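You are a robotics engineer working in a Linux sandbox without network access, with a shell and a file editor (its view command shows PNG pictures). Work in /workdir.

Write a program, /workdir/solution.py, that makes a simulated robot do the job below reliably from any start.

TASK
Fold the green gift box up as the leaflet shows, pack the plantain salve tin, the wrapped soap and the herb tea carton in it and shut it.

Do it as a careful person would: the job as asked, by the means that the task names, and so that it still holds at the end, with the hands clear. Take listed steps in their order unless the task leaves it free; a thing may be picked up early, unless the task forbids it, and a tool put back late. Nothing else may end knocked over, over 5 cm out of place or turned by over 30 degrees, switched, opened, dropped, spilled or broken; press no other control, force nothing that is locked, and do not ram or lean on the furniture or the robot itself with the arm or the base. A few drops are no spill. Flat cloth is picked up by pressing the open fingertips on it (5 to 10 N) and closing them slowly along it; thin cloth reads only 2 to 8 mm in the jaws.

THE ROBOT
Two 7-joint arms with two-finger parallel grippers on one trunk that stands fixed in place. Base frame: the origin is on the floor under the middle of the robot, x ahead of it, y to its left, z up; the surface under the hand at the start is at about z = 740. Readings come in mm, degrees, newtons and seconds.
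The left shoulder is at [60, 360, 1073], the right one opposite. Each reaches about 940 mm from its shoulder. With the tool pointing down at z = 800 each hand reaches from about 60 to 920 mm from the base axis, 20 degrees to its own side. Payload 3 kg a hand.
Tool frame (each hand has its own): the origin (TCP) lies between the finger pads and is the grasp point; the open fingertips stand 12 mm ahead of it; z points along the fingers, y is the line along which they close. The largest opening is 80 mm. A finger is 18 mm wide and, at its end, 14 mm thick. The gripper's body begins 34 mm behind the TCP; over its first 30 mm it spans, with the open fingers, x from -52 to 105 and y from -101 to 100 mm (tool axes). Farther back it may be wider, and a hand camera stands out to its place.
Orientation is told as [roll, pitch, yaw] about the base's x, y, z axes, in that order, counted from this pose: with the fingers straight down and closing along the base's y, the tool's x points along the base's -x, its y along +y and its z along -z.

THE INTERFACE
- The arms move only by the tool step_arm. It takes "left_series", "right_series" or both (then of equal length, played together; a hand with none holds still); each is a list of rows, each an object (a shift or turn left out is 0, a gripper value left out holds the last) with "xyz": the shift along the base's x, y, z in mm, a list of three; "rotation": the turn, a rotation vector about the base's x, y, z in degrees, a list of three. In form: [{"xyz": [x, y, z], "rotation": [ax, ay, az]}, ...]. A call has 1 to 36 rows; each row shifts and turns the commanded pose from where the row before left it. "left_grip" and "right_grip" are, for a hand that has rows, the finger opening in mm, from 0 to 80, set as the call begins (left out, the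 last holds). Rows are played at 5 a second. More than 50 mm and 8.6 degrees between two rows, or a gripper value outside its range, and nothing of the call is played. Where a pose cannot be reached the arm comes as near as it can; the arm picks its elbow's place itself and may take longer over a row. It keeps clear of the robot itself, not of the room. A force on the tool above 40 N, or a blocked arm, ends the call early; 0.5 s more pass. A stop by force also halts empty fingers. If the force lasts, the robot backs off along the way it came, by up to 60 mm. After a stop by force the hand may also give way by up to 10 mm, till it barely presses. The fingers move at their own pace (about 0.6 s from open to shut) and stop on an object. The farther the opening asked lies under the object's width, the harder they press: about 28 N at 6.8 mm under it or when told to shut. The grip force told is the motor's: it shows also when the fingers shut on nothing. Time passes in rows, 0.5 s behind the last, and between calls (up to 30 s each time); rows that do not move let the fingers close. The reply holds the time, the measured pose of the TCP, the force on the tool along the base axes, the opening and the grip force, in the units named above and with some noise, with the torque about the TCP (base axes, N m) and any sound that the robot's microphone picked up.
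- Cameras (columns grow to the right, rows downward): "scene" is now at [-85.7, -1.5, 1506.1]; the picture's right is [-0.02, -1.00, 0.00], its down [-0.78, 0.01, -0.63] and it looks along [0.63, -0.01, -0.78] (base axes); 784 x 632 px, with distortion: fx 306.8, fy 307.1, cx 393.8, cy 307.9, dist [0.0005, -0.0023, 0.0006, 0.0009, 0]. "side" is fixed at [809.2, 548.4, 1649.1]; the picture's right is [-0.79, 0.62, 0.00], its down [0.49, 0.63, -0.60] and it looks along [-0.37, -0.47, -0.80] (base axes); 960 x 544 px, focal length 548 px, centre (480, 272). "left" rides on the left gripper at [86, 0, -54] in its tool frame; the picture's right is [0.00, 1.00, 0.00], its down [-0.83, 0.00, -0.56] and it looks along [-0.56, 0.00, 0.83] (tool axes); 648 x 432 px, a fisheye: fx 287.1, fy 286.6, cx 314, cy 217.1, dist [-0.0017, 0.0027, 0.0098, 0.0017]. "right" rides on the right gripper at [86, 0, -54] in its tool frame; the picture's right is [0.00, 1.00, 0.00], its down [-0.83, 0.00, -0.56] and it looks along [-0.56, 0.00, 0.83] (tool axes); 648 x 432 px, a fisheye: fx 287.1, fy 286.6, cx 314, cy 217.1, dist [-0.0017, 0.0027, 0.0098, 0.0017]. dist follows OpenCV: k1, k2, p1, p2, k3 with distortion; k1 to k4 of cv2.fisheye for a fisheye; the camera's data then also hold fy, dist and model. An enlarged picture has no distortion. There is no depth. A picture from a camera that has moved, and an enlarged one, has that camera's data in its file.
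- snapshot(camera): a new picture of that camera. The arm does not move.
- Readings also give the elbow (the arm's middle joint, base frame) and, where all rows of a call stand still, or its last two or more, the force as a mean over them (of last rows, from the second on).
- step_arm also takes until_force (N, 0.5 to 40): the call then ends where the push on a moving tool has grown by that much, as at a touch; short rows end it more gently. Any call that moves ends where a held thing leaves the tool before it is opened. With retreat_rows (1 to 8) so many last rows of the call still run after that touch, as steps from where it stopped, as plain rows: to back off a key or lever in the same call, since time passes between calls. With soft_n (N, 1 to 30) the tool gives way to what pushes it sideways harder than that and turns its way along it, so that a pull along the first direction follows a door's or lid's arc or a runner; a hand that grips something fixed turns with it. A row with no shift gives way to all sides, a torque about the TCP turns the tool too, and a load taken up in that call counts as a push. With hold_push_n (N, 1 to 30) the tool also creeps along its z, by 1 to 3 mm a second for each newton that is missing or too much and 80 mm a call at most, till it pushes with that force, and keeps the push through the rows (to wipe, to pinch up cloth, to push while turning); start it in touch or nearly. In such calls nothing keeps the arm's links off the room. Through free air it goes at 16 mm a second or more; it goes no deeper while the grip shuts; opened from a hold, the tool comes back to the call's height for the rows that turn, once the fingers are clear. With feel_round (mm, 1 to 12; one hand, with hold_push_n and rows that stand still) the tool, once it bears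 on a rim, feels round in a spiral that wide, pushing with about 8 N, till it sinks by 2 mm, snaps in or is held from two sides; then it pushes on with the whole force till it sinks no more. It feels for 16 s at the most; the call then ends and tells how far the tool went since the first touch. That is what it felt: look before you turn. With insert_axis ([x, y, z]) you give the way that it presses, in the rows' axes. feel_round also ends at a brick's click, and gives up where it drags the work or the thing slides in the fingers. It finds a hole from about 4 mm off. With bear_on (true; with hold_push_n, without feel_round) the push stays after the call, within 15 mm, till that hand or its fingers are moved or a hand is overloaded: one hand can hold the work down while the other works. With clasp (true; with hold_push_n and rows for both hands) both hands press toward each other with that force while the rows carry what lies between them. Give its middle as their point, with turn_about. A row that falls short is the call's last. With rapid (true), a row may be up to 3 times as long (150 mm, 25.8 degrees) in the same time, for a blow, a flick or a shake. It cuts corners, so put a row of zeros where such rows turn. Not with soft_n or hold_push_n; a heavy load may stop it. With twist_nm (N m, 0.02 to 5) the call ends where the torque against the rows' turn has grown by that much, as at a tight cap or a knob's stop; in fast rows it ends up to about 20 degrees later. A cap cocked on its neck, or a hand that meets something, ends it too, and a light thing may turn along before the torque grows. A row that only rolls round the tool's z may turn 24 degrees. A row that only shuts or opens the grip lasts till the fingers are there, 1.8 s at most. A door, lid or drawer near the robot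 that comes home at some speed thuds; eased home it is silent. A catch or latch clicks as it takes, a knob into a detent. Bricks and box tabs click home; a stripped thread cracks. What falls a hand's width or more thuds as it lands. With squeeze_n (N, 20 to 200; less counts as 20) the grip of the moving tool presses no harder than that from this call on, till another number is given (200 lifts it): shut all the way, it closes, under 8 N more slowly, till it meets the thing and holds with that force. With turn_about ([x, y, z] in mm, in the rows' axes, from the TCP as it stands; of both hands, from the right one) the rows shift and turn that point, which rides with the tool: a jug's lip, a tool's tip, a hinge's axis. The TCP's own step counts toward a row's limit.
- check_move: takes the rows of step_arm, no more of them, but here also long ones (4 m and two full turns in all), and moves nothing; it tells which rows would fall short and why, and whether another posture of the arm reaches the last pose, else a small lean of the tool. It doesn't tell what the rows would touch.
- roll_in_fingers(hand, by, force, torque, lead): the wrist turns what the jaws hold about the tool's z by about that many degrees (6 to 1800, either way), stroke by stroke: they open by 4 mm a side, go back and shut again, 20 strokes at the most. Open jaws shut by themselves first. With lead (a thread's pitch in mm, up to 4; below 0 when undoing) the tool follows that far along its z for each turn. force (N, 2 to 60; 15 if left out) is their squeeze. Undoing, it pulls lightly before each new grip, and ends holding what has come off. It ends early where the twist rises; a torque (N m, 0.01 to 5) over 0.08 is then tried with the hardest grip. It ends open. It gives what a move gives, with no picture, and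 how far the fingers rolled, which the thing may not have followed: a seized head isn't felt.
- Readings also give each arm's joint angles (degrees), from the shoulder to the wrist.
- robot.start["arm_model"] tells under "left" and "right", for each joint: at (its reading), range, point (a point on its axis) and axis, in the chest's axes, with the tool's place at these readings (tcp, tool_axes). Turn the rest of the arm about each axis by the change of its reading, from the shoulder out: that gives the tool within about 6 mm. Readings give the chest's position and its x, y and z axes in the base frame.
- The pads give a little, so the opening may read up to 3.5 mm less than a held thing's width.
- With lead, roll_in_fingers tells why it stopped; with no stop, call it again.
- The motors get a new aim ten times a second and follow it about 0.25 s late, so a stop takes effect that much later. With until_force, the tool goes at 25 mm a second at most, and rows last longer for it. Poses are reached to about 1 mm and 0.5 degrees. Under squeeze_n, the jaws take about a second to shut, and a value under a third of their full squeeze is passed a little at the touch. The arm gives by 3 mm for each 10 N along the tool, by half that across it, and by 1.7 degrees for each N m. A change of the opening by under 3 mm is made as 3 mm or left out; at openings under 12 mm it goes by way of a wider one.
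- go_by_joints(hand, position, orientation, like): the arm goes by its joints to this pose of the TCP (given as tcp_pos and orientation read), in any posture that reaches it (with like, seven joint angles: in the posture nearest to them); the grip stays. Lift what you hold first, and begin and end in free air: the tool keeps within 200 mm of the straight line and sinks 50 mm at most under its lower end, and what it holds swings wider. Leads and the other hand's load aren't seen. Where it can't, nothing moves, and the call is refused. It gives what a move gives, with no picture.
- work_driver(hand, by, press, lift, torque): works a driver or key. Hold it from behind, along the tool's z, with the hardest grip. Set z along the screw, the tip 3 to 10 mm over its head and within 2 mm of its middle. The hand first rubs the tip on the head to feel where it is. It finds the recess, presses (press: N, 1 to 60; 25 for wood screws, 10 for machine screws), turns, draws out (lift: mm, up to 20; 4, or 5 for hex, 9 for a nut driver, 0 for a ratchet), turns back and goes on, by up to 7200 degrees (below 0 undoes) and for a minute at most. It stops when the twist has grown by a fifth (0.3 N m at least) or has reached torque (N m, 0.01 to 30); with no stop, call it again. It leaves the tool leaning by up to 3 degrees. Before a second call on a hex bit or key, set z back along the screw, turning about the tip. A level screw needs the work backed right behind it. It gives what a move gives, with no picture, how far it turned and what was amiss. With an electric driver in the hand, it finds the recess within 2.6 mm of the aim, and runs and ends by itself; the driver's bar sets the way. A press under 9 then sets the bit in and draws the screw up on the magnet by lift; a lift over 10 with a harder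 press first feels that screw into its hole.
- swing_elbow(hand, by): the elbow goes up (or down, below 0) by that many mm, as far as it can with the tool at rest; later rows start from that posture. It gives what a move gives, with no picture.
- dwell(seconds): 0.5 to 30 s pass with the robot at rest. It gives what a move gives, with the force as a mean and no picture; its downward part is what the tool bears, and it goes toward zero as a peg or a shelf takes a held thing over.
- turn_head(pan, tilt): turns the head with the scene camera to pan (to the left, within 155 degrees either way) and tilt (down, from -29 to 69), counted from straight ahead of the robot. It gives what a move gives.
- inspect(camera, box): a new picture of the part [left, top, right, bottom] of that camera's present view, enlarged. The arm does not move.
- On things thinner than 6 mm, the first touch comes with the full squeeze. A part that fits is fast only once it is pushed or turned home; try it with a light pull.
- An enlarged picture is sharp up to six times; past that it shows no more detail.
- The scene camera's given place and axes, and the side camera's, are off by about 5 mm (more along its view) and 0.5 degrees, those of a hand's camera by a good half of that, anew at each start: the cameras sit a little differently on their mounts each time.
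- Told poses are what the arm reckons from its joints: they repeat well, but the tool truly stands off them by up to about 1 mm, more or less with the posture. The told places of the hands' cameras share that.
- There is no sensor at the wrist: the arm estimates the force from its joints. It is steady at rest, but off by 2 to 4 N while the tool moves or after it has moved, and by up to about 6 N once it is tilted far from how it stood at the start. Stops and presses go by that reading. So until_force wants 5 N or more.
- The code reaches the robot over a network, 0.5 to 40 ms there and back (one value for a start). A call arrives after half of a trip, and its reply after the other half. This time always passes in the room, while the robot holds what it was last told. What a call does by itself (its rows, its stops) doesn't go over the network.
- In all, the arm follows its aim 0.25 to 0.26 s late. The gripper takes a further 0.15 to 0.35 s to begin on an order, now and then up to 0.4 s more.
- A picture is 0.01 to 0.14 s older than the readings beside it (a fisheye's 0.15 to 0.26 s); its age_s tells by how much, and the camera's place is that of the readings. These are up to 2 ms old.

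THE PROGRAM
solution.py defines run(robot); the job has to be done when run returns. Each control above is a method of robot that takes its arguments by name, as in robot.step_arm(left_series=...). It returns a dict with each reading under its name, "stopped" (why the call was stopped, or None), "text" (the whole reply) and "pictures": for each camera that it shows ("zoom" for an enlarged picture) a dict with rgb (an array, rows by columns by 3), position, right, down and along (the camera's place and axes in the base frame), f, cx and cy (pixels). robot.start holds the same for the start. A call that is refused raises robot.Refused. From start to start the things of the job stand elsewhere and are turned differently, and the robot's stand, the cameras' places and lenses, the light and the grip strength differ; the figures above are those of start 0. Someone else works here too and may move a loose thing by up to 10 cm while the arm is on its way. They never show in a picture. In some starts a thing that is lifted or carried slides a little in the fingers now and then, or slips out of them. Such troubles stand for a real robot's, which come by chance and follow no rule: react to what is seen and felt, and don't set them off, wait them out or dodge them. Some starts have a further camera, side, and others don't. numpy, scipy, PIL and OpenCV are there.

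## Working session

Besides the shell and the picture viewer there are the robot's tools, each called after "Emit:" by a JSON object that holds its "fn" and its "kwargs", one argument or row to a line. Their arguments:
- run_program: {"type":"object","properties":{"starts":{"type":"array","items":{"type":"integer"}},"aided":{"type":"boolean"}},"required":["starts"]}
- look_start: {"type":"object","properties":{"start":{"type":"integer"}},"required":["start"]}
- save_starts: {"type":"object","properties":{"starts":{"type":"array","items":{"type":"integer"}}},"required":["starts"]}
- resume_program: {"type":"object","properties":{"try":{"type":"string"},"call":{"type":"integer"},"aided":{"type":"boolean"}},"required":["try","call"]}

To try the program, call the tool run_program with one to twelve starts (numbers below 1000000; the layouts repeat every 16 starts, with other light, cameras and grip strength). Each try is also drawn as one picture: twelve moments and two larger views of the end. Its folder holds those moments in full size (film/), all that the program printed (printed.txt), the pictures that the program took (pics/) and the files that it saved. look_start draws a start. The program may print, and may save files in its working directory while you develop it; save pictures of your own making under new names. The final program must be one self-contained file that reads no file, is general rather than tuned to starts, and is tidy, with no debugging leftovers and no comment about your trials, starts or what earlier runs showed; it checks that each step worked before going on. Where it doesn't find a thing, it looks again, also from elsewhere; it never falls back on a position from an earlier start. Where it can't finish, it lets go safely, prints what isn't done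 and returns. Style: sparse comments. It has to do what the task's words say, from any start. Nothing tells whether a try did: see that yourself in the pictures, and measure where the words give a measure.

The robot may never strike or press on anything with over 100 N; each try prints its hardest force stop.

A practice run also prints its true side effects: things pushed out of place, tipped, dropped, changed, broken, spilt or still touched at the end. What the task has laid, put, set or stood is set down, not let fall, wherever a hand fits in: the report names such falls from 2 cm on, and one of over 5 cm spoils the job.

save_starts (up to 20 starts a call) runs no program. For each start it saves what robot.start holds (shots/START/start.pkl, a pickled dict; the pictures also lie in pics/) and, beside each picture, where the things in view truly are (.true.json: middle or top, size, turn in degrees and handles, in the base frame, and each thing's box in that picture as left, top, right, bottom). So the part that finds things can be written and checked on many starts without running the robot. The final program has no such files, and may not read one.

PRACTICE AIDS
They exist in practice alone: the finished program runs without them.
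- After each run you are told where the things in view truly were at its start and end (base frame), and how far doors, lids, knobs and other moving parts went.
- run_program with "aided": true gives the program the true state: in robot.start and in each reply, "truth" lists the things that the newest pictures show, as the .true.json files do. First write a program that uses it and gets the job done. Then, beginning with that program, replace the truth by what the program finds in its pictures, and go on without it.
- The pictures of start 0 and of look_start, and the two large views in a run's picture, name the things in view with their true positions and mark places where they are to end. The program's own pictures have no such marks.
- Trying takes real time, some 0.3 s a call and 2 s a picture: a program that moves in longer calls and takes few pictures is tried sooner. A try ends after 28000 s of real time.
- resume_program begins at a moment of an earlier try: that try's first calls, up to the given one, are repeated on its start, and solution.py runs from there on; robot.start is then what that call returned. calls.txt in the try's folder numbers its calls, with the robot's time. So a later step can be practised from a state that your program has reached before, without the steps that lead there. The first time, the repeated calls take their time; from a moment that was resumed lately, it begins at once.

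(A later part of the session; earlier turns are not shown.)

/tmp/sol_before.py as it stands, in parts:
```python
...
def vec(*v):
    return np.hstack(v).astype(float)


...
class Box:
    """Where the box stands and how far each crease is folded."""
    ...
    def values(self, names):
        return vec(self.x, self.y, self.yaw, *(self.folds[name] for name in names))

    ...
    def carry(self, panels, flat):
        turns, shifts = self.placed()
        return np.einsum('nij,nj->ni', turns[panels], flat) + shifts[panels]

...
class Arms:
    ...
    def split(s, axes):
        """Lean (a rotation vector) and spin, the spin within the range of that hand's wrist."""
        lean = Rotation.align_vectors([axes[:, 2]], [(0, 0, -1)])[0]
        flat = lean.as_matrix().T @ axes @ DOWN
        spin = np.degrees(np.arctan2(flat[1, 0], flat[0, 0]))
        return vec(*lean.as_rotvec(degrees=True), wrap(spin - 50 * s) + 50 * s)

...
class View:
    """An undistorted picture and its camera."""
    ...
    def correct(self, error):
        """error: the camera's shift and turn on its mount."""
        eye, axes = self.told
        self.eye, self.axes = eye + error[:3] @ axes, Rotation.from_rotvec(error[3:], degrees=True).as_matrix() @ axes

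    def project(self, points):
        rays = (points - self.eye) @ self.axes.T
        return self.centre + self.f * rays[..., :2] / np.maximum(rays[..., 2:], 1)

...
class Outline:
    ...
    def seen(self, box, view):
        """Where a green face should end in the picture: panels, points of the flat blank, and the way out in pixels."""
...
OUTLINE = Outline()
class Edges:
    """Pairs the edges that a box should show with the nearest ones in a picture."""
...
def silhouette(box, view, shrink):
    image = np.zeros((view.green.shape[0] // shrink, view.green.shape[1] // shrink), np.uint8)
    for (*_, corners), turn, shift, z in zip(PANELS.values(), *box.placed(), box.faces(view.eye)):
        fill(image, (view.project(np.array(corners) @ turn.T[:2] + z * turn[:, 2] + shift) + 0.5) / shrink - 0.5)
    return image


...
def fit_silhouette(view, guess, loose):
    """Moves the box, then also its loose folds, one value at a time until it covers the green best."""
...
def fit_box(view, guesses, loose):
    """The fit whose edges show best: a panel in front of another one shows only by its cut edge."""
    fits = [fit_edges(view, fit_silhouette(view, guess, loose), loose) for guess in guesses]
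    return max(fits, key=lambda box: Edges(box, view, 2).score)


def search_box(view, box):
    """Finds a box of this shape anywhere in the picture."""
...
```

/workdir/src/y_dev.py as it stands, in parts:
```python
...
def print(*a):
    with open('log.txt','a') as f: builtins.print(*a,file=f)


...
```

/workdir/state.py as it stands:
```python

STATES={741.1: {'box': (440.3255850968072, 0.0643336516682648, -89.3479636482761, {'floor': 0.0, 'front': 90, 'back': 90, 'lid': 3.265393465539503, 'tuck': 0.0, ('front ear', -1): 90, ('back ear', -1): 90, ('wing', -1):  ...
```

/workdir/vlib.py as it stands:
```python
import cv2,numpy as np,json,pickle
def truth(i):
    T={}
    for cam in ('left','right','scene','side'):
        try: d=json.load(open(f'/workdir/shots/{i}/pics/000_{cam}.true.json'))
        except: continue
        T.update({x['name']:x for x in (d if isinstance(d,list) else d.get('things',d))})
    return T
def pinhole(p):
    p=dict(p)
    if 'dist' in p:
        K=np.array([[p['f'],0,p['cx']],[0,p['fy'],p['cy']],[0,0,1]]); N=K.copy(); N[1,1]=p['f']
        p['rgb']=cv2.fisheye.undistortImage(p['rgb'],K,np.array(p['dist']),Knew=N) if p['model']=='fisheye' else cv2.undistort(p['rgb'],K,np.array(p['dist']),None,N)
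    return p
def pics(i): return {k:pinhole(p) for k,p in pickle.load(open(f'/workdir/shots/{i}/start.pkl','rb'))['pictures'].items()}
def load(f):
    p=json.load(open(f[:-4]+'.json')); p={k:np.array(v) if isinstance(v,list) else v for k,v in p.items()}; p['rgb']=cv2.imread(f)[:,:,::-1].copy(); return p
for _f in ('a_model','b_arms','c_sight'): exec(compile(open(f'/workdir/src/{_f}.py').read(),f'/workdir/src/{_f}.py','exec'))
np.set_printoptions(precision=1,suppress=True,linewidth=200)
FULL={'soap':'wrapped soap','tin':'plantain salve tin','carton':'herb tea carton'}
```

```bash
cd /workdir && python3 -c "
from PIL import Image
fs=['006','007','009','010','013','014']
ims=[Image.open(f'runs/095_start88/pics/{f}_zoom.png') for f in fs]
print([i.size for i in ims])
W=Image.new('RGB',(1500,840))
for k,i in enumerate(ims):
    i=i.copy(); i.thumbnail((500,420)); W.paste(i,((k%3)*500,(k//3)*420))
W.save('/tmp/z88.png')
"; cat rec.py stu.py
```

```text
[(784, 636), (784, 636), (648, 648), (648, 648), (648, 648), (648, 648)]
from vlib import *
import glob
def survey(run):
    fs=sorted(glob.glob(f'/workdir/runs/{run}/pics/*_zoom.png'),key=lambda f:int(f.split('/')[-1].split('_')[0]))
    V=[View(load(f),np.zeros(6)) for f in fs[:7]]
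    box=fit_silhouette(V[0],search_box(V[0],Box(600,0,-90)),[])
    shots=list(zip(['scene','left','right','left','right'],V[1:6]))
    box,errors=fit_cameras(shots,box)
    edge=find_front_edge(V[4:6]); V[6].correct(errors['scene'])
    end=find_right_end(V[6],edge)
    return box,errors,edge,end,fs
"""stu.py RUN_startN ... -> state.py from the survey pictures of unaided runs"""
import sys
from rec import *
np.set_printoptions(legacy='1.25')
out={}
for a in sys.argv[1:]:
    r,t=a.split(':'); box,errors,edge,end,fs=survey(r)
    l=[l.split() for l in open(f'/workdir/runs/{r}/calls.txt') if l[0].isdigit() and float(l.split()[1])<=float(t)][-1]; print(r,l)
    out[float(l[1])]=dict(box=(box.x,box.y,box.yaw,box.folds),edge=(edge.x,edge.y,edge.yaw),right_end=end,middle=np.clip(end-385,-80,0),loose=[],errors={k:list(v) for k,v in errors.items()})
open('/workdir/state.py','w').write(f'\nSTATES={out!r}\n')
```

View /tmp/z88.png

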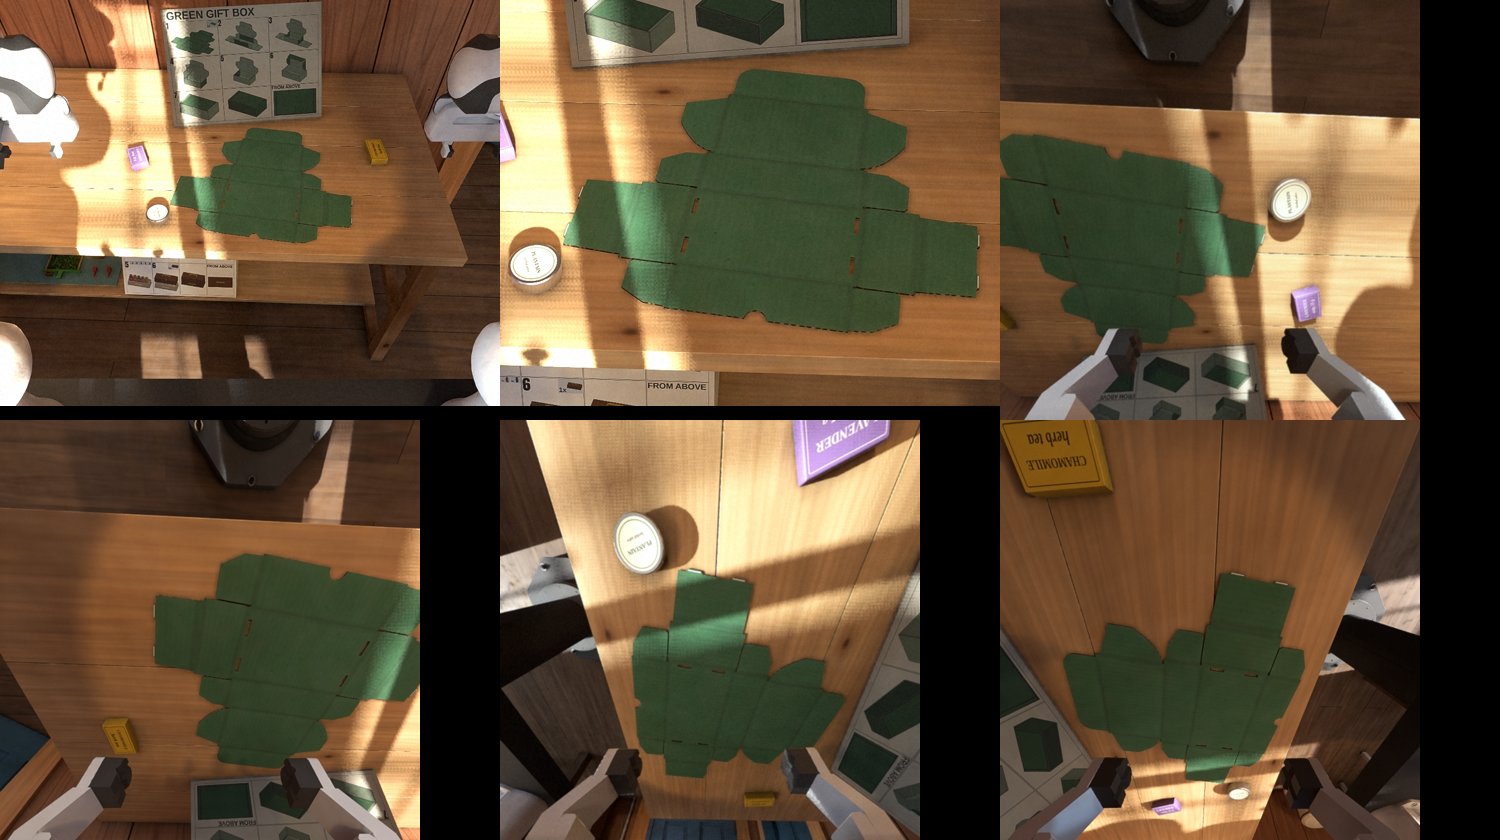

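```bash
cd /workdir && sed -n 546,900p solution.py; cat vlib.py
```

```text
def find_right_end(view, edge):
    depths = np.arange(-750, -200, 1.5)
    scores = line_strength(view, Box(edge.x, edge.y, edge.yaw + 90), np.arange(10, 280, 2.0), depths)
    return -depths[scores.argmax()] if scores.max() > 0.25 else 750


def likeness(view, name, boxed):
    tint, card = view.tint - WOOD, view.green > 0
    if boxed:
        nearest = np.argmin([np.linalg.norm(tint - other, axis=2) for other in TINTS_IN_BOX.values()], axis=0)
        return np.float32((nearest == list(TINTS_IN_BOX).index(name)) & ~card)
    own, grey = TINTS[name], name == 'soap' and tint.sum(axis=2) < 0.2
    return np.float32(np.where(card | grey, 0, np.clip(tint @ own / (own @ own), 0, 1)))


def rectangle(length, width):
    return np.array([(x, y, 0) for x, y in mirrored([(width / 2, -length / 2), (width / 2, length / 2)])])


def find_good(view, name, box, frame, xs, ys):
    """Score, place and yaw of the best match by colour on this grid of the frame, the box for a thing in it."""
    (length, width, height), boxed = GOODS[name], frame is box
    like = likeness(view, name, boxed)
    if boxed:
        rim = box.world([(x, y, 58) for x, y in mirrored([(84, -48), (84, 50)])])
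        like[fill(np.zeros(like.shape, np.uint8), view.project(rim)) == 0] = np.nan
    else:
        like[silhouette(box, view, 1) > 0] = 0
    disc = np.array([(25 * cos(a), 25 * sin(a), 0) for a in range(0, 360, 12)])
    shape = disc if name == 'tin' else rectangle(length, width)
    lean = 0 if boxed else height / 2
    z = CARD * boxed + height - lean

    def match(xs, ys, yaws):
        step, spots = xs[1] - xs[0], grid(xs, ys, z)
        image = np.nan_to_num(sample(like, view.project(frame.world(spots))) - 0.5)
        sight = spots.mean(axis=(0, 1)) - frame.local(view.eye)
        half, results = int(70 / step), []
        for yaw in yaws[:1] if name == 'tin' else yaws:
            corners = np.vstack([shape @ rot('z', yaw).T + t * lean * sight / sight[2] for t in (-1, 1)])[:, :2]
            hull = cv2.convexHull(np.float32(corners))[:, 0]
            inside = fill(np.zeros((2 * half + 1,) * 2, np.uint8), hull / step + half)
            around = (cv2.distanceTransform(1 - inside, cv2.DIST_L2, 5) < 9 / step) & (inside == 0)
            contrast = inside / inside.sum() - around / around.sum()
            _, score, _, (i, j) = cv2.minMaxLoc(cv2.filter2D(image, -1, contrast, borderType=cv2.BORDER_CONSTANT))
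            results.append((score, xs[i], ys[j], yaw))
        return max(results)
    _, x, y, yaw = match(xs, ys, np.arange(0, 180, 15))
    near = np.arange(-70, 70, 0.7)
    score, x, y, yaw = match(x + near, y + near, np.arange(yaw - 30, yaw + 30, 1.5))
    return score, frame.world((x, y, 0)), frame.yaw + yaw


def thin_lines(view, spots, shade, width, gain):
    light = np.nan_to_num(sample(view.light, view.project(spots)))
    disc = cv2.getStructuringElement(cv2.MORPH_ELLIPSE, (width, width))
    return np.tanh(gain * cv2.morphologyEx(shade * light, cv2.MORPH_TOPHAT, disc))


def find_tin(view, frame, xs, ys):
    """By the ring on its label, since wood in the sun is as pale as the tin."""
    xs, ys = (np.arange(v[0], v[-1], 0.5) for v in (xs, ys))
    lines = thin_lines(view, frame.world(grid(xs, ys, GOODS['tin'][2])), -1, 7, 16)
    radius = 0.5 * np.hypot(*np.mgrid[-48:49, -48:49])
    ring, blank = abs(radius - 20.75) < 0.4, abs(radius - 18.2) < 0.5
    _, score, _, (i, j) = cv2.minMaxLoc(cv2.filter2D(lines, -1, ring / ring.sum() - blank / blank.sum()))
    return score, frame.world((xs[i], ys[j], 0)), frame.yaw


def fit_border(view, name, spot, yaw):
    """Refines the find of a block on the thin line round its label, which glare and shadows do not shift."""
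    (length, width, shade), step, frame = BORDERS[name], 0.35, Box(*spot[:2], 0)
    near = step * np.arange(-200, 201)
    lines = thin_lines(view, frame.world(grid(near, near, GOODS[name][2])), shade, 9, 8)
    results = []
    for turn in yaw + np.arange(-12, 12, 0.75):
        corners = (rectangle(length, width) @ rot('z', turn).T)[:, :2] / step + 120
        border = cv2.polylines(np.zeros((241, 241), np.float32), [np.int32(np.round(corners * 16))], True, 1, shift=4)
        _, score, _, corner = cv2.minMaxLoc(cv2.matchTemplate(lines, border / border.sum(), cv2.TM_CCORR))
        results.append((score, *step * (vec(corner) - 80), turn))
    score, x, y, yaw = max(results)
    return score, frame.world((x, y, 0)), yaw

UPRIGHT = (0, -15, 0, 142, 0, 52, 0)
LEANING_IN = (25, 20, 35, 140, -115, 65, -15)
JUT = 72  # from the table's edge to the middle of the box's floor while it is folded


def touching(point, normal, axes, opening=0.0):
    """Where the fingertips have to be so that they touch a face at this point when they push along the normal."""
    corners = np.array([(x, y * (opening / 2 + 14.5), z) for x, z in ((-9, -3), (-6, 0), (6, 0), (9, -3))
                        for y in (-1, 1)]) @ axes.T
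    return point - normal * (corners @ normal).max()


def sweep(a, b, step=5):
    return np.linspace(a, b, int(abs(b - a) / step) + 2)


class Bench:
    """What is known of the table and the box, and the moves and looks that every step needs."""

    def __init__(self, robot):
        self.robot, self.arms = robot, Arms(robot)
        self.errors = dict.fromkeys(('scene', 'left', 'right'), np.zeros(6))
        self.head = self.box = self.edge = self.right_end = self.middle = None
        self.moved = set()  # goods that have been set aside
        self.loose = []  # creases that have been bent and that nothing holds yet

    def at(self, point, axes):
        return self.box.world(point), self.box.axes @ axes

    def here(self, s):
        return self.box.local(self.arms.aim[s][0])

    def offset(self, s, *shift):
        return self.arms.shifted(s, self.box.axes @ vec(*shift))

    def press(self, s, x, y, axes, opening, force=22, via=None):
        rest = touching(vec(x, y, CARD), vec(0, 0, -1), axes, opening)
        way = [*(via or [rest + (0, 0, 80)]), rest + (0, 0, 11)]
        self.arms.go({s: [self.at(p, axes) for p in way]}, grip={s: opening})
        self.arms.go({s: [self.at(rest - (0, 0, 1), axes)]}, 3)
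        self.arms.bear(s, force)

    def stand_by(self, s, axes, other=None):
        """Brings a hand to its side of the box, and the other one too if its axes are given."""
        poses = {s: axes} if other is None else {s: axes, -s: other}
        self.arms.go({t: [self.at((250 * t, -40, 150), poses[t])] for t in poses})

    def rest(self, *sides):
        """Takes the hands out of the head camera's way."""
        homes = {s: (vec(480, -400 * s, 980), DOWN) for s in sides or HAND}
        raised = {s: self.arms.shifted(s, 0, 0, max(0, 880 - self.arms.aim[s][0][2])) for s in homes}
        self.arms.move({s: [raised[s], home] for s, home in homes.items()}, 45)
        for s, home in homes.items():
            with suppress(self.robot.Refused):
                self.arms.swing(s, home, UPRIGHT)

    def let_go(self):
        """Sets down what is held and draws both hands back, the one that holds the box down last."""
        for s in sorted(HAND, key=lambda s: (self.arms.grips(s), self.arms.force(s)[2])):
            point, axes = self.arms.aim[s]
            if self.arms.grips(s):
                self.arms.move({s: [(vec(point[:2], TABLE_Z + 9), axes)]}, 5, until_force=6)
            if axes[2, 2] < -cos(40):
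                self.arms.move({s: [self.arms.aim[s]] * 5}, grip={s: min(80, self.arms.opening(s) + 25)})
            self.arms.move({s: [self.arms.shifted(s, -back * axes[:, 2]) for back in (4, 8, 12, 16, 80)]}, 20)
        self.rest()

    def zoom(self, camera, box):
        reply = self.robot.inspect(camera=camera, box=[int(v) for v in box])
        return View(reply['pictures']['zoom'], self.errors[camera])

    def turn_head(self, pan):
        self.robot.turn_head(pan=pan, tilt=50)
        self.head = View(self.robot.snapshot(camera='scene')['pictures']['scene'], self.errors['scene'])

    def from_head(self, frame, xs, ys, zs=(0,)):
        pixels = self.head.project(frame.world([(x, y, z) for x in xs for y in ys for z in zs]))
        pixels = np.clip(pixels, 0, self.head.green.shape[::-1])
        return self.zoom('scene', (*pixels.min(axis=0), *pixels.max(axis=0)))

    def from_hand(self, s):
        return self.zoom(HAND[s], (110, 10, 520, 310))

    def search(self, box):
        for pan in (0, 30, -30):
            self.turn_head(pan)
            ahead = Box(600 * cos(pan), 600 * sin(pan), pan - 90, box.folds)
            view = self.from_head(ahead, (-480, 480), (-330, 400))
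            box = fit_silhouette(view, search_box(view, ahead), [])
            if green_mask(view, 3)[silhouette(box, view, 3) > 0].mean() > 0.6:
                return box
        raise Trouble('the green box is not to be seen')

    def look(self, *guesses):
        """Measures where the box stands and how far the loose creases are folded; guesses are likely folds."""
        for _ in range(2):
            flat = all(self.box.but(folds).folds['back'] < 20 for folds in (*guesses, {}))
            upright = self.box.folds['back'] > 65
            view = self.from_head(self.box, (-240, 240), (-130, 110 if upright else 290), (0, 60 if flat else 215))
            box = fit_box(view, [self.box.but(folds) for folds in (*guesses, {})], self.loose)
            if Edges(box, view, 2.5).share > 0.6:
                self.box = box
                return
            self.box = self.search(self.box.but(guesses[0] if guesses else {})).but(self.box.folds)
        raise Trouble('the box is in a shape that cannot be made out')

    def look_at_lid(self):
        """For the head camera a lid that is ajar lies within the outline of the box, so a hand looks from the side."""
        self.look({'lid': 90, 'tuck': 90})
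        self.arms.go({-1: [self.at((-220, 0, 95), from_side(-1, 80))] * 3}, grip={-1: 80})
        view = self.from_hand(-1)
        self.rest(-1)
        worth = 0.4 - green_mask(view, 2)
        shapes = [self.box.but({'lid': lid, 'tuck': max(55, lid), ('wing', -1): 90, ('wing', 1): 90})
                  for lid in range(90, -10, -2)]
        self.box = min(shapes, key=lambda box: (worth * silhouette(box, view, 2)).sum())

    def survey(self):
        """Finds the blank and the table's edges, and on the blank how the cameras sit."""
        self.rest()
        self.box = self.search(Box(0, 0, 0))
        shots = [('scene', self.from_head(self.box, (-240, 240), (-130, 290)))]
        x, y, _ = self.box.world(MIDDLE)
        above = Box(min(x, 620), np.clip(y, -100, 100), -90)
        for depth, spin in ((-50, 0), (0, 90)):
            self.arms.go({s: [(above.world((135 * s, depth, 210)), above.axes @ stance(spin * s))] * 3 for s in HAND},
                         grip=dict.fromkeys(HAND, 80))
            shots += [(HAND[s], self.from_hand(s)) for s in HAND]
        self.box, self.errors = fit_cameras(shots, self.box)
        self.edge = find_front_edge([view for _, view in shots[-2:]])
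        self.right_end = find_right_end(self.from_head(self.edge, (150, 750), (0, 350)), self.edge)
        self.middle = np.clip(self.right_end - 385, -80, 0)


class Folding(Bench):
    """The strokes that fold the box."""

    def slide_blank(self):
        """Two pairs of fingertips turn the blank, or draw it on until its front wall juts out over the table's edge."""
        turn = wrap(self.edge.yaw - self.box.yaw)
        half = np.clip(0.65 * turn, -35, 35)  # the fingertips slip
        start, goal = self.edge.local(self.box.world(MIDDLE)), vec(self.middle, JUT, 0) + MIDDLE

        def through(*stops):
            return {s: [(self.edge.world(centre + rot('z', a) @ (105 * s, 0, z)),
                         self.edge.axes @ rot('z', a) @ camera_out(s, -4)) for centre, a, z in stops] for s in HAND}
        self.arms.go(through((start, -half, 70), (start, -half, 12)), grip=dict.fromkeys(HAND, 0))
        self.arms.go(through((start, -half, 0)), 4)
        self.arms.go(through((goal, -half, 0), *((goal, a, 0) for a in sweep(-half, half))), 10)
        self.arms.go(through((goal, half, 10), (goal, half, 60)))

    def fold_front(self):
        axes, first = stance(180, 0, 52), max(-25, self.box.folds['front'] - 30)

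        def under(a):
            return self.at(self.box.but({'front': a}).on('front', 28, -99.4) + axes @ (-7.5, 0, 1.5), axes)
        ready, height = self.at((28, -115, 170), axes), under(first)[0][2] - TABLE_Z
        self.arms.swing(1, ready, LEANING_IN)
        self.arms.go({-1: [self.at((-180, 40, 160), stance(-180, 0, -25))], 1: [self.at((28, -124, 30), axes)]},
                     grip={-1: 80, 1: 0})
        self.press(-1, 15, 3, stance(-180, 0, -25), 80, 26)
        self.arms.go({1: [self.at((28, -124, height + 8), axes), under(first)]}, 20)
        self.arms.go({1: [under(a) for a in sweep(first, 142)]}, 6)
        self.arms.wait(8)
        self.arms.go({1: [under(a) for a in sweep(142, 70, 10)]}, 10)
        self.arms.go({1: [self.offset(1, 0, -30, 10)]})
        self.arms.lift_off(-1, 100)
        self.arms.go({-1: [self.offset(-1, -200, 0, 60)]})
        self.rest(-1)
        self.arms.go({1: [ready]})
        self.arms.swing(1, (vec(480, -400, 980), DOWN), UPRIGHT)

    def way_in(self, s):
        """Low and along the front, clear of the lid."""
        return self.at((125 * s, -118, 74), camera_out(s, -10))

    @property
    def sag(self):
        """How far a hand on the front wall leans out with it; upright, it would push a loose back wall over."""
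        return np.clip(89 - self.box.folds['front'], 0, 4.5)

    def grip_front(self, s, x=50, lean=0):
        axes = rot('x', self.sag) @ camera_out(s, lean)
        spot = self.box.on('front', s * x, -52.4 - 32, CARD / 2)
        over = vec(spot[0], spot[1] - 29, 66)
        way = [self.at(over + p, axes) for p in ((0, -35, 4), 0, (0, 0, -25))]
        self.arms.go({s: [self.way_in(s), *way]}, 30, grip={s: 80})
        self.arms.go({s: [self.at(spot + (0, -10, 0), axes), self.at(spot, axes)]})
        self.arms.set_grip(s, 0, 6)
        if not 1.5 < self.arms.opening(s) < 5:
            raise Trouble('the front wall is not in the fingers')
        return axes

    def straighten(self):
        """Draws the box by its front wall back to the middle of the workplace if it has strayed."""
        x, y, _ = self.edge.local(self.box.world((0, 0, 0)))
        depth = max(82, 445 - self.edge.x)
        if abs(x - self.middle) < 20 and -20 < y - depth < 13 and abs(wrap(self.box.yaw - self.edge.yaw)) < 6:
            return
        s = 1 if self.box.folds['outer', -1] > 20 else -1
        self.stand_by(s, camera_out(s))
        axes, held = self.grip_front(s, 10), self.here(s)
        self.box = Box(*self.edge.world((self.middle, depth, 0))[:2], self.edge.yaw, self.box.folds)
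        self.arms.go({s: [self.at(held, axes)]}, 5, carrying=True)
        self.free_front(s)
        self.rest()
        self.look()

    def hold_front(self, s, x, lean=0):
        axes = self.grip_front(s, x, lean)
        self.arms.go({s: [self.at((s * x, -52.4 - 32 * sin(self.sag), 28.3), axes)]}, 3)

    def free_front(self, s):
        self.arms.set_grip(s, 80)
        up = 66 - self.here(s)[2]
        way = [self.offset(s, 0, y, z) for y, z in ((-29, 8), (-29, up), (-64, up + 4))]
        self.arms.go({s: [*way, self.way_in(s)]})
        self.stand_by(s, camera_out(s))

    def get_under_lid(self, axes):
        """The left hand lifts the blank by its front wall and lays the lid on the right fingers."""
        self.arms.go({1: [self.at((200, 150, 90), axes)]}, grip={1: 0})
        self.grip_front(-1, 30)
        held, hinge = self.here(-1), vec(0, -52.4, 0)

        def tipped(a, z):
            return self.at(hinge + rot('x', a) @ (held - hinge) + (0, 4, z), rot('x', a) @ camera_out(-1))
        self.arms.go({-1: [tipped(18, 6), tipped(36, 10), tipped(36, 120)]}, 20, carrying=True)
        self.arms.go({1: [self.at((160, 150, 62), axes), self.at((91, 145, 62), axes)]}, 25, carrying=True)
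        self.arms.go({-1: [tipped(36, 30), tipped(18, 10), tipped(0, 1)]}, 20, carrying=True)
        self.arms.set_grip(-1, 50)
        self.arms.go({-1: [self.offset(-1, 0, 0, 70)]})

    def fold_back(self):
        axes, first = rot('z', 14) @ from_side(1, 84), max(33, self.box.folds['back'] - 15)

        def behind(a, out=0):
            state = self.box.but({'back': a, 'lid': 6})
            return self.at(touching(state.on('lid', 90 + out, 165 - a / 17), state.normal('lid'), axes), axes)

        def on_wall(a):
            state, upright = self.box.but({'back': a}), stance(-180, 0, -10)
            return self.at(touching(state.on('back', -30, 91), state.normal('back'), upright), upright)
        self.stand_by(-1, camera_out(-1))
        if self.box.folds['back'] < 40:
            self.get_under_lid(axes)
            self.press(-1, -30, -3, stance(front=4), 80)
            self.arms.go({1: [behind(a) for a in sweep(42, 82)]}, 12)
            self.arms.wait(4)
            self.arms.go({1: [behind(a) for a in sweep(82, first, 10)]}, 25)
            self.arms.lift_off(-1, 90)
            self.rest(-1)
            self.look({'back': 42})
        else:
            self.arms.go({1: [behind(first, 120), behind(first)]}, grip={1: 0})
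        self.press(-1, -188, 0, camera_out(-1, 8), 68, 26)
        self.arms.go({1: [behind(a) for a in sweep(first, 148)]}, 12)
        self.arms.wait(4)
        self.arms.lift_off(-1, 100)
        self.arms.go({-1: [self.at((-40, 45, 115), stance(-180, 0, -10)), on_wall(128)]}, grip={-1: 50})
        self.arms.go({-1: [on_wall(a) for a in sweep(128, 156)]}, 4)
        self.arms.wait(8)
        self.arms.go({-1: [on_wall(a) for a in sweep(156, 128, 10)] + [self.at((-60, 60, 120), stance(-180, 0, -10)),
                                                                       self.at((-270, 60, 150), stance(-160))]})
        self.arms.go({1: [behind(a) for a in sweep(148, 72, 10)] + [behind(72, 80)]}, 20)

    def fold_ears(self, s):
        axes, low = from_side(s, 47), 11

        def round_crease(t, a, aside, r=38):
import cv2,numpy as np,json,pickle
def truth(i):
    T={}
    for cam in ('left','right','scene','side'):
        try: d=json.load(open(f'/workdir/shots/{i}/pics/000_{cam}.true.json'))
        except: continue
        T.update({x['name']:x for x in (d if isinstance(d,list) else d.get('things',d))})
    return T
def pinhole(p):
    p=dict(p)
    if 'dist' in p:
        K=np.array([[p['f'],0,p['cx']],[0,p['fy'],p['cy']],[0,0,1]]); N=K.copy(); N[1,1]=p['f']
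        p['rgb']=cv2.fisheye.undistortImage(p['rgb'],K,np.array(p['dist']),Knew=N) if p['model']=='fisheye' else cv2.undistort(p['rgb'],K,np.array(p['dist']),None,N)
    return p
def pics(i): return {k:pinhole(p) for k,p in pickle.load(open(f'/workdir/shots/{i}/start.pkl','rb'))['pictures'].items()}
def load(f):
    p=json.load(open(f[:-4]+'.json')); p={k:np.array(v) if isinstance(v,list) else v for k,v in p.items()}; p['rgb']=cv2.imread(f)[:,:,::-1].copy(); return p
for _f in ('a_model','b_arms','c_sight'): exec(compile(open(f'/workdir/src/{_f}.py').read(),f'/workdir/src/{_f}.py','exec'))
np.set_printoptions(precision=1,suppress=True,linewidth=200)
FULL={'soap':'wrapped soap','tin':'plantain salve tin','carton':'herb tea carton'}
```

```bash
cd /workdir && cat > t88.py <<'E'
from vlib import *
fs=[f'runs/095_start88/pics/{f}_zoom.png' for f in ['006','007','009','010','013','014']]
P=[load(f) for f in fs]
V=[View(p,np.zeros(6)) for p in P]
box=fit_silhouette(V[0],search_box(V[0],Box(600,0,-90)),[])
print(box.values([]))
W=np.zeros((840,1500,3),np.uint8)
for k,(v,p) in enumerate(zip(V,P)):
    b=fit_box(v,[box],[]); 
    rgb = cv2.GaussianBlur(np.float32(p['rgb']), (0, 0), 0.7); logs=np.log(rgb+4); t=logs[...,::2]-logs[...,1:2]
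    m=silhouette(b,v,1)>0
    print(k,b.values([]),Edges(b,v,2.5).share,'cast',np.round((t-v.tint)[0,0].tolist(),2).tolist(),'card raw',np.round(np.median(t[m],axis=0).tolist(),2).tolist())
    im=p['rgb'].copy(); im[v.green>0]=(0,255,0)
    s=min(500/im.shape[1],420/im.shape[0]); im=cv2.resize(im,None,fx=s,fy=s,interpolation=cv2.INTER_AREA)
    W[(k//3)*420:(k//3)*420+im.shape[0],(k%3)*500:(k%3)*500+im.shape[1]]=im
cv2.imwrite('/tmp/g88.png',W[:,:,::-1])
E
python3 t88.py
```

```text
[563.8 -17.3 260. ]
0 [562.2 -24.6 260.9] 0.3333333333333333 cast [0.06, -0.09] card raw [-0.22, -0.46]
1 [561.7 -23.  260.8] 0.5637254901960784 cast [0.06, -0.11] card raw [-0.23, -0.46]
2 [577.1 -23.5 260.8] 0.4577259475218659 cast [-0.05, -0.01] card raw [-0.26, -0.43]
3 [577.2 -22.9 260.7] 0.6193181818181818 cast [0.09, -0.13] card raw [-0.21, -0.46]
4 [579.1 -23.4 261.3] 0.39361702127659576 cast [-0.1, 0.03] card raw [-0.27, -0.43]
5 [576.2 -21.6 260.6] 0.9124668435013262 cast [0.09, -0.12] card raw [-0.21, -0.46]
```

View /tmp/g88.png

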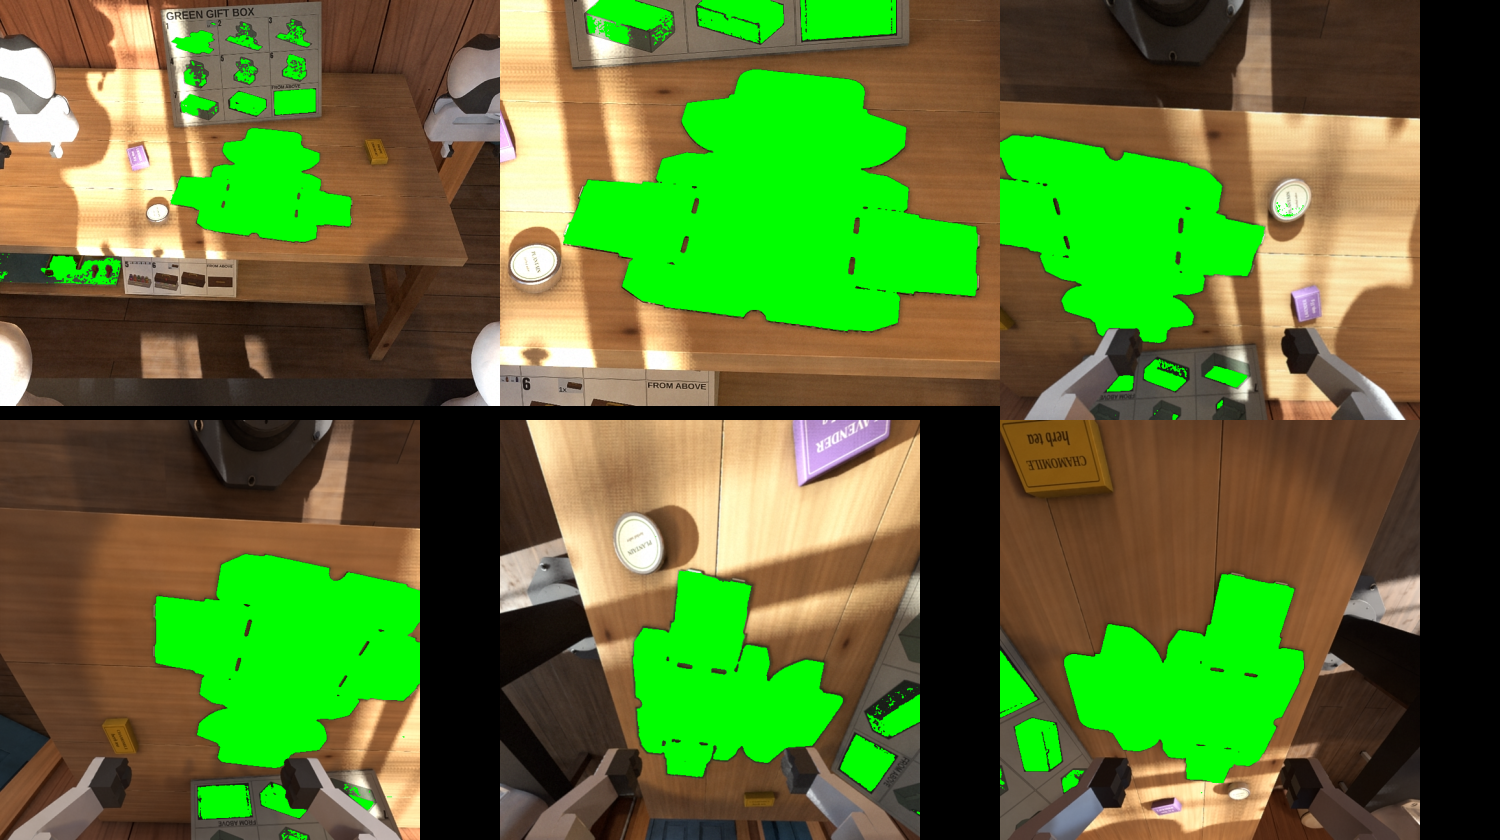

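```bash
cd /workdir && cat > t88b.py <<'E'
from vlib import *
import glob,sys
def go(run,draw=False):
    fs=sorted(glob.glob(f'/workdir/runs/{run}/pics/*_zoom.png'),key=lambda f:int(f.split('/')[-1].split('_')[0]))[:6]
    P=[load(f) for f in fs]
    V=[View(p,np.zeros(6)) for p in P]
    blank=fit_silhouette(V[0],search_box(V[0],Box(600,0,-90)),[])
    shots=list(zip(['scene','left','right','left','right'],V[1:6]))
    cameras = sorted({camera for camera, _ in shots})
    spread = np.concatenate([vec(5, 5, 8, 0.5, 0.5, 0.5) * (1 if camera == 'scene' else 0.55) for camera in cameras])
    edges = [Edges(fit_box(view, [blank], []), view, 5) for _, view in shots]
    def misfit(v):
        errors = dict(zip(cameras, v[3:].reshape(-1, 6)))
        for camera, view in shots:
            view.correct(errors[camera])
        gaps = np.concatenate([e.gaps(Box(*v[:3])) for e in edges])
        return np.r_[gaps / (1 + gaps ** 2) ** 0.25, 3 * v[3:] / spread]
    values = np.r_[blank.values([]), 0 * spread]
    print(run,[round(e.share,2) for e in edges])
    for _ in range(2):
        values = least_squares(misfit, values, max_nfev=15).x
        misfit(values)
        edges = [Edges(Box(*values[:3]), view, 2.5) for _, view in shots]
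        print('   ',values[:3],[float(round(e.share,2)) for e in edges],[float(round(e.gaps(Box(*values[:3])).mean(),2)) for e in edges],[float(round(e.gaps(Box(*values[:3])).std(),2)) for e in edges])
    print('   ',values[3:].reshape(-1,6).round(2).tolist())
    if draw:
        W=np.zeros((1300,2000,3),np.uint8); b=Box(*values[:3])
        for k,(v,p) in enumerate(zip(V[1:],P[1:])):
            im=p['rgb'].copy()
            panel,flat,_=OUTLINE.seen(b,v)
            for q in v.project(b.carry(panel,flat)): cv2.circle(im,tuple(np.int32(q*16)),16,(255,0,255),-1,shift=4)
            s=min(666/im.shape[1],650/im.shape[0]); im=cv2.resize(im,None,fx=s,fy=s)
            W[(k//3)*650:(k//3)*650+im.shape[0],(k%3)*666:(k%3)*666+im.shape[1]]=im
        cv2.imwrite('/tmp/g88.png',W[:,:,::-1])
np.set_printoptions(legacy='1.25')
go('095_start88',True)
for i in (85,86,87,89): go(f'095_start{i}')
E
python3 t88b.py
```

```text
095_start88 [0.9, 0.78, 0.94, 0.54, 0.98]
    [576.6 -23.5 260.5] [0.93, 0.83, 0.95, 0.5, 0.99] [0.02, 0.13, -0.03, 0.11, 0.1] [0.44, 0.73, 0.62, 1.0, 0.61]
    [576.5 -23.4 260.5] [0.93, 0.83, 0.95, 0.51, 0.98] [0.04, 0.06, -0.04, 0.1, 0.07] [0.44, 0.7, 0.63, 0.98, 0.61]
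    [[0.44, 1.11, -4.32, 0.16, 0.16, -0.16], [0.75, -1.63, 3.36, -0.14, 0.18, 0.09], [0.59, -5.29, -3.88, -0.38, 0.04, -0.19]]
095_start85 [0.92, 0.84, 0.99, 0.94, 0.96]
    [498.4  37.5 253.2] [0.92, 0.91, 0.94, 0.97, 0.95] [0.06, -0.04, 0.13, 0.13, 0.09] [0.45, 0.76, 0.65, 0.66, 0.61]
    [498.5  37.5 253.2] [0.92, 0.91, 0.94, 0.97, 0.95] [0.06, -0.04, 0.1, 0.16, 0.09] [0.45, 0.74, 0.67, 0.65, 0.61]
    [[1.48, -1.99, 6.99, 0.07, 0.17, -0.14], [-2.58, -0.01, 3.79, 0.23, 0.08, 0.06], [0.21, -2.87, -0.74, -0.1, -0.21, -0.01]]
095_start86 [0.94, 1.0, 0.91, 0.95, 0.99]
    [ 555.  -117.7  293.1] [0.94, 0.98, 0.9, 0.95, 0.98] [0.02, 0.02, 0.13, 0.17, 0.01] [0.52, 0.62, 0.58, 0.6, 0.53]
    [ 555.  -117.7  293.1] [0.94, 0.98, 0.9, 0.95, 0.98] [0.02, 0.0, 0.14, 0.17, 0.02] [0.52, 0.62, 0.55, 0.61, 0.53]
    [[-1.69, -4.62, -0.46, 0.14, -0.25, -0.15], [1.71, -0.37, 1.98, 0.08, -0.33, 0.19], [-4.07, 0.41, -0.39, 0.01, 0.36, -0.53]]
095_start87 [0.92, 0.91, 0.86, 0.92, 0.88]
    [683.7 -72.3 134.9] [0.92, 0.89, 0.87, 0.91, 0.89] [0.02, 0.13, 0.13, 0.17, 0.01] [0.53, 0.56, 0.5, 0.61, 0.45]
    [683.7 -72.2 134.9] [0.92, 0.89, 0.87, 0.91, 0.89] [0.02, 0.14, 0.12, 0.18, -0.01] [0.53, 0.55, 0.5, 0.6, 0.46]
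    [[0.8, -1.51, 1.32, 0.3, 0.04, -0.21], [-1.9, 1.84, 4.85, -0.13, 0.18, -0.19], [-5.02, -1.08, -2.67, 0.17, -0.14, 0.28]]
095_start89 [0.98, 0.86, 0.8, 0.94, 0.67]
    [598.3 169.6 222.9] [0.99, 0.91, 0.97, 0.95, 0.89] [0.02, 0.23, -0.09, -0.04, -0.37] [0.45, 0.65, 0.78, 0.76, 0.64]
    [598.3 169.5 222.9] [0.99, 0.91, 0.97, 0.96, 0.89] [0.01, 0.23, 0.07, -0.05, -0.06] [0.44, 0.65, 0.56, 0.77, 0.49]
    [[2.03, -0.07, -4.66, 0.06, 0.04, 0.02], [-1.3, -0.3, 9.9, 0.27, -0.12, 0.07], [2.33, 2.88, 0.03, 0.3, 0.2, 0.53]]
```

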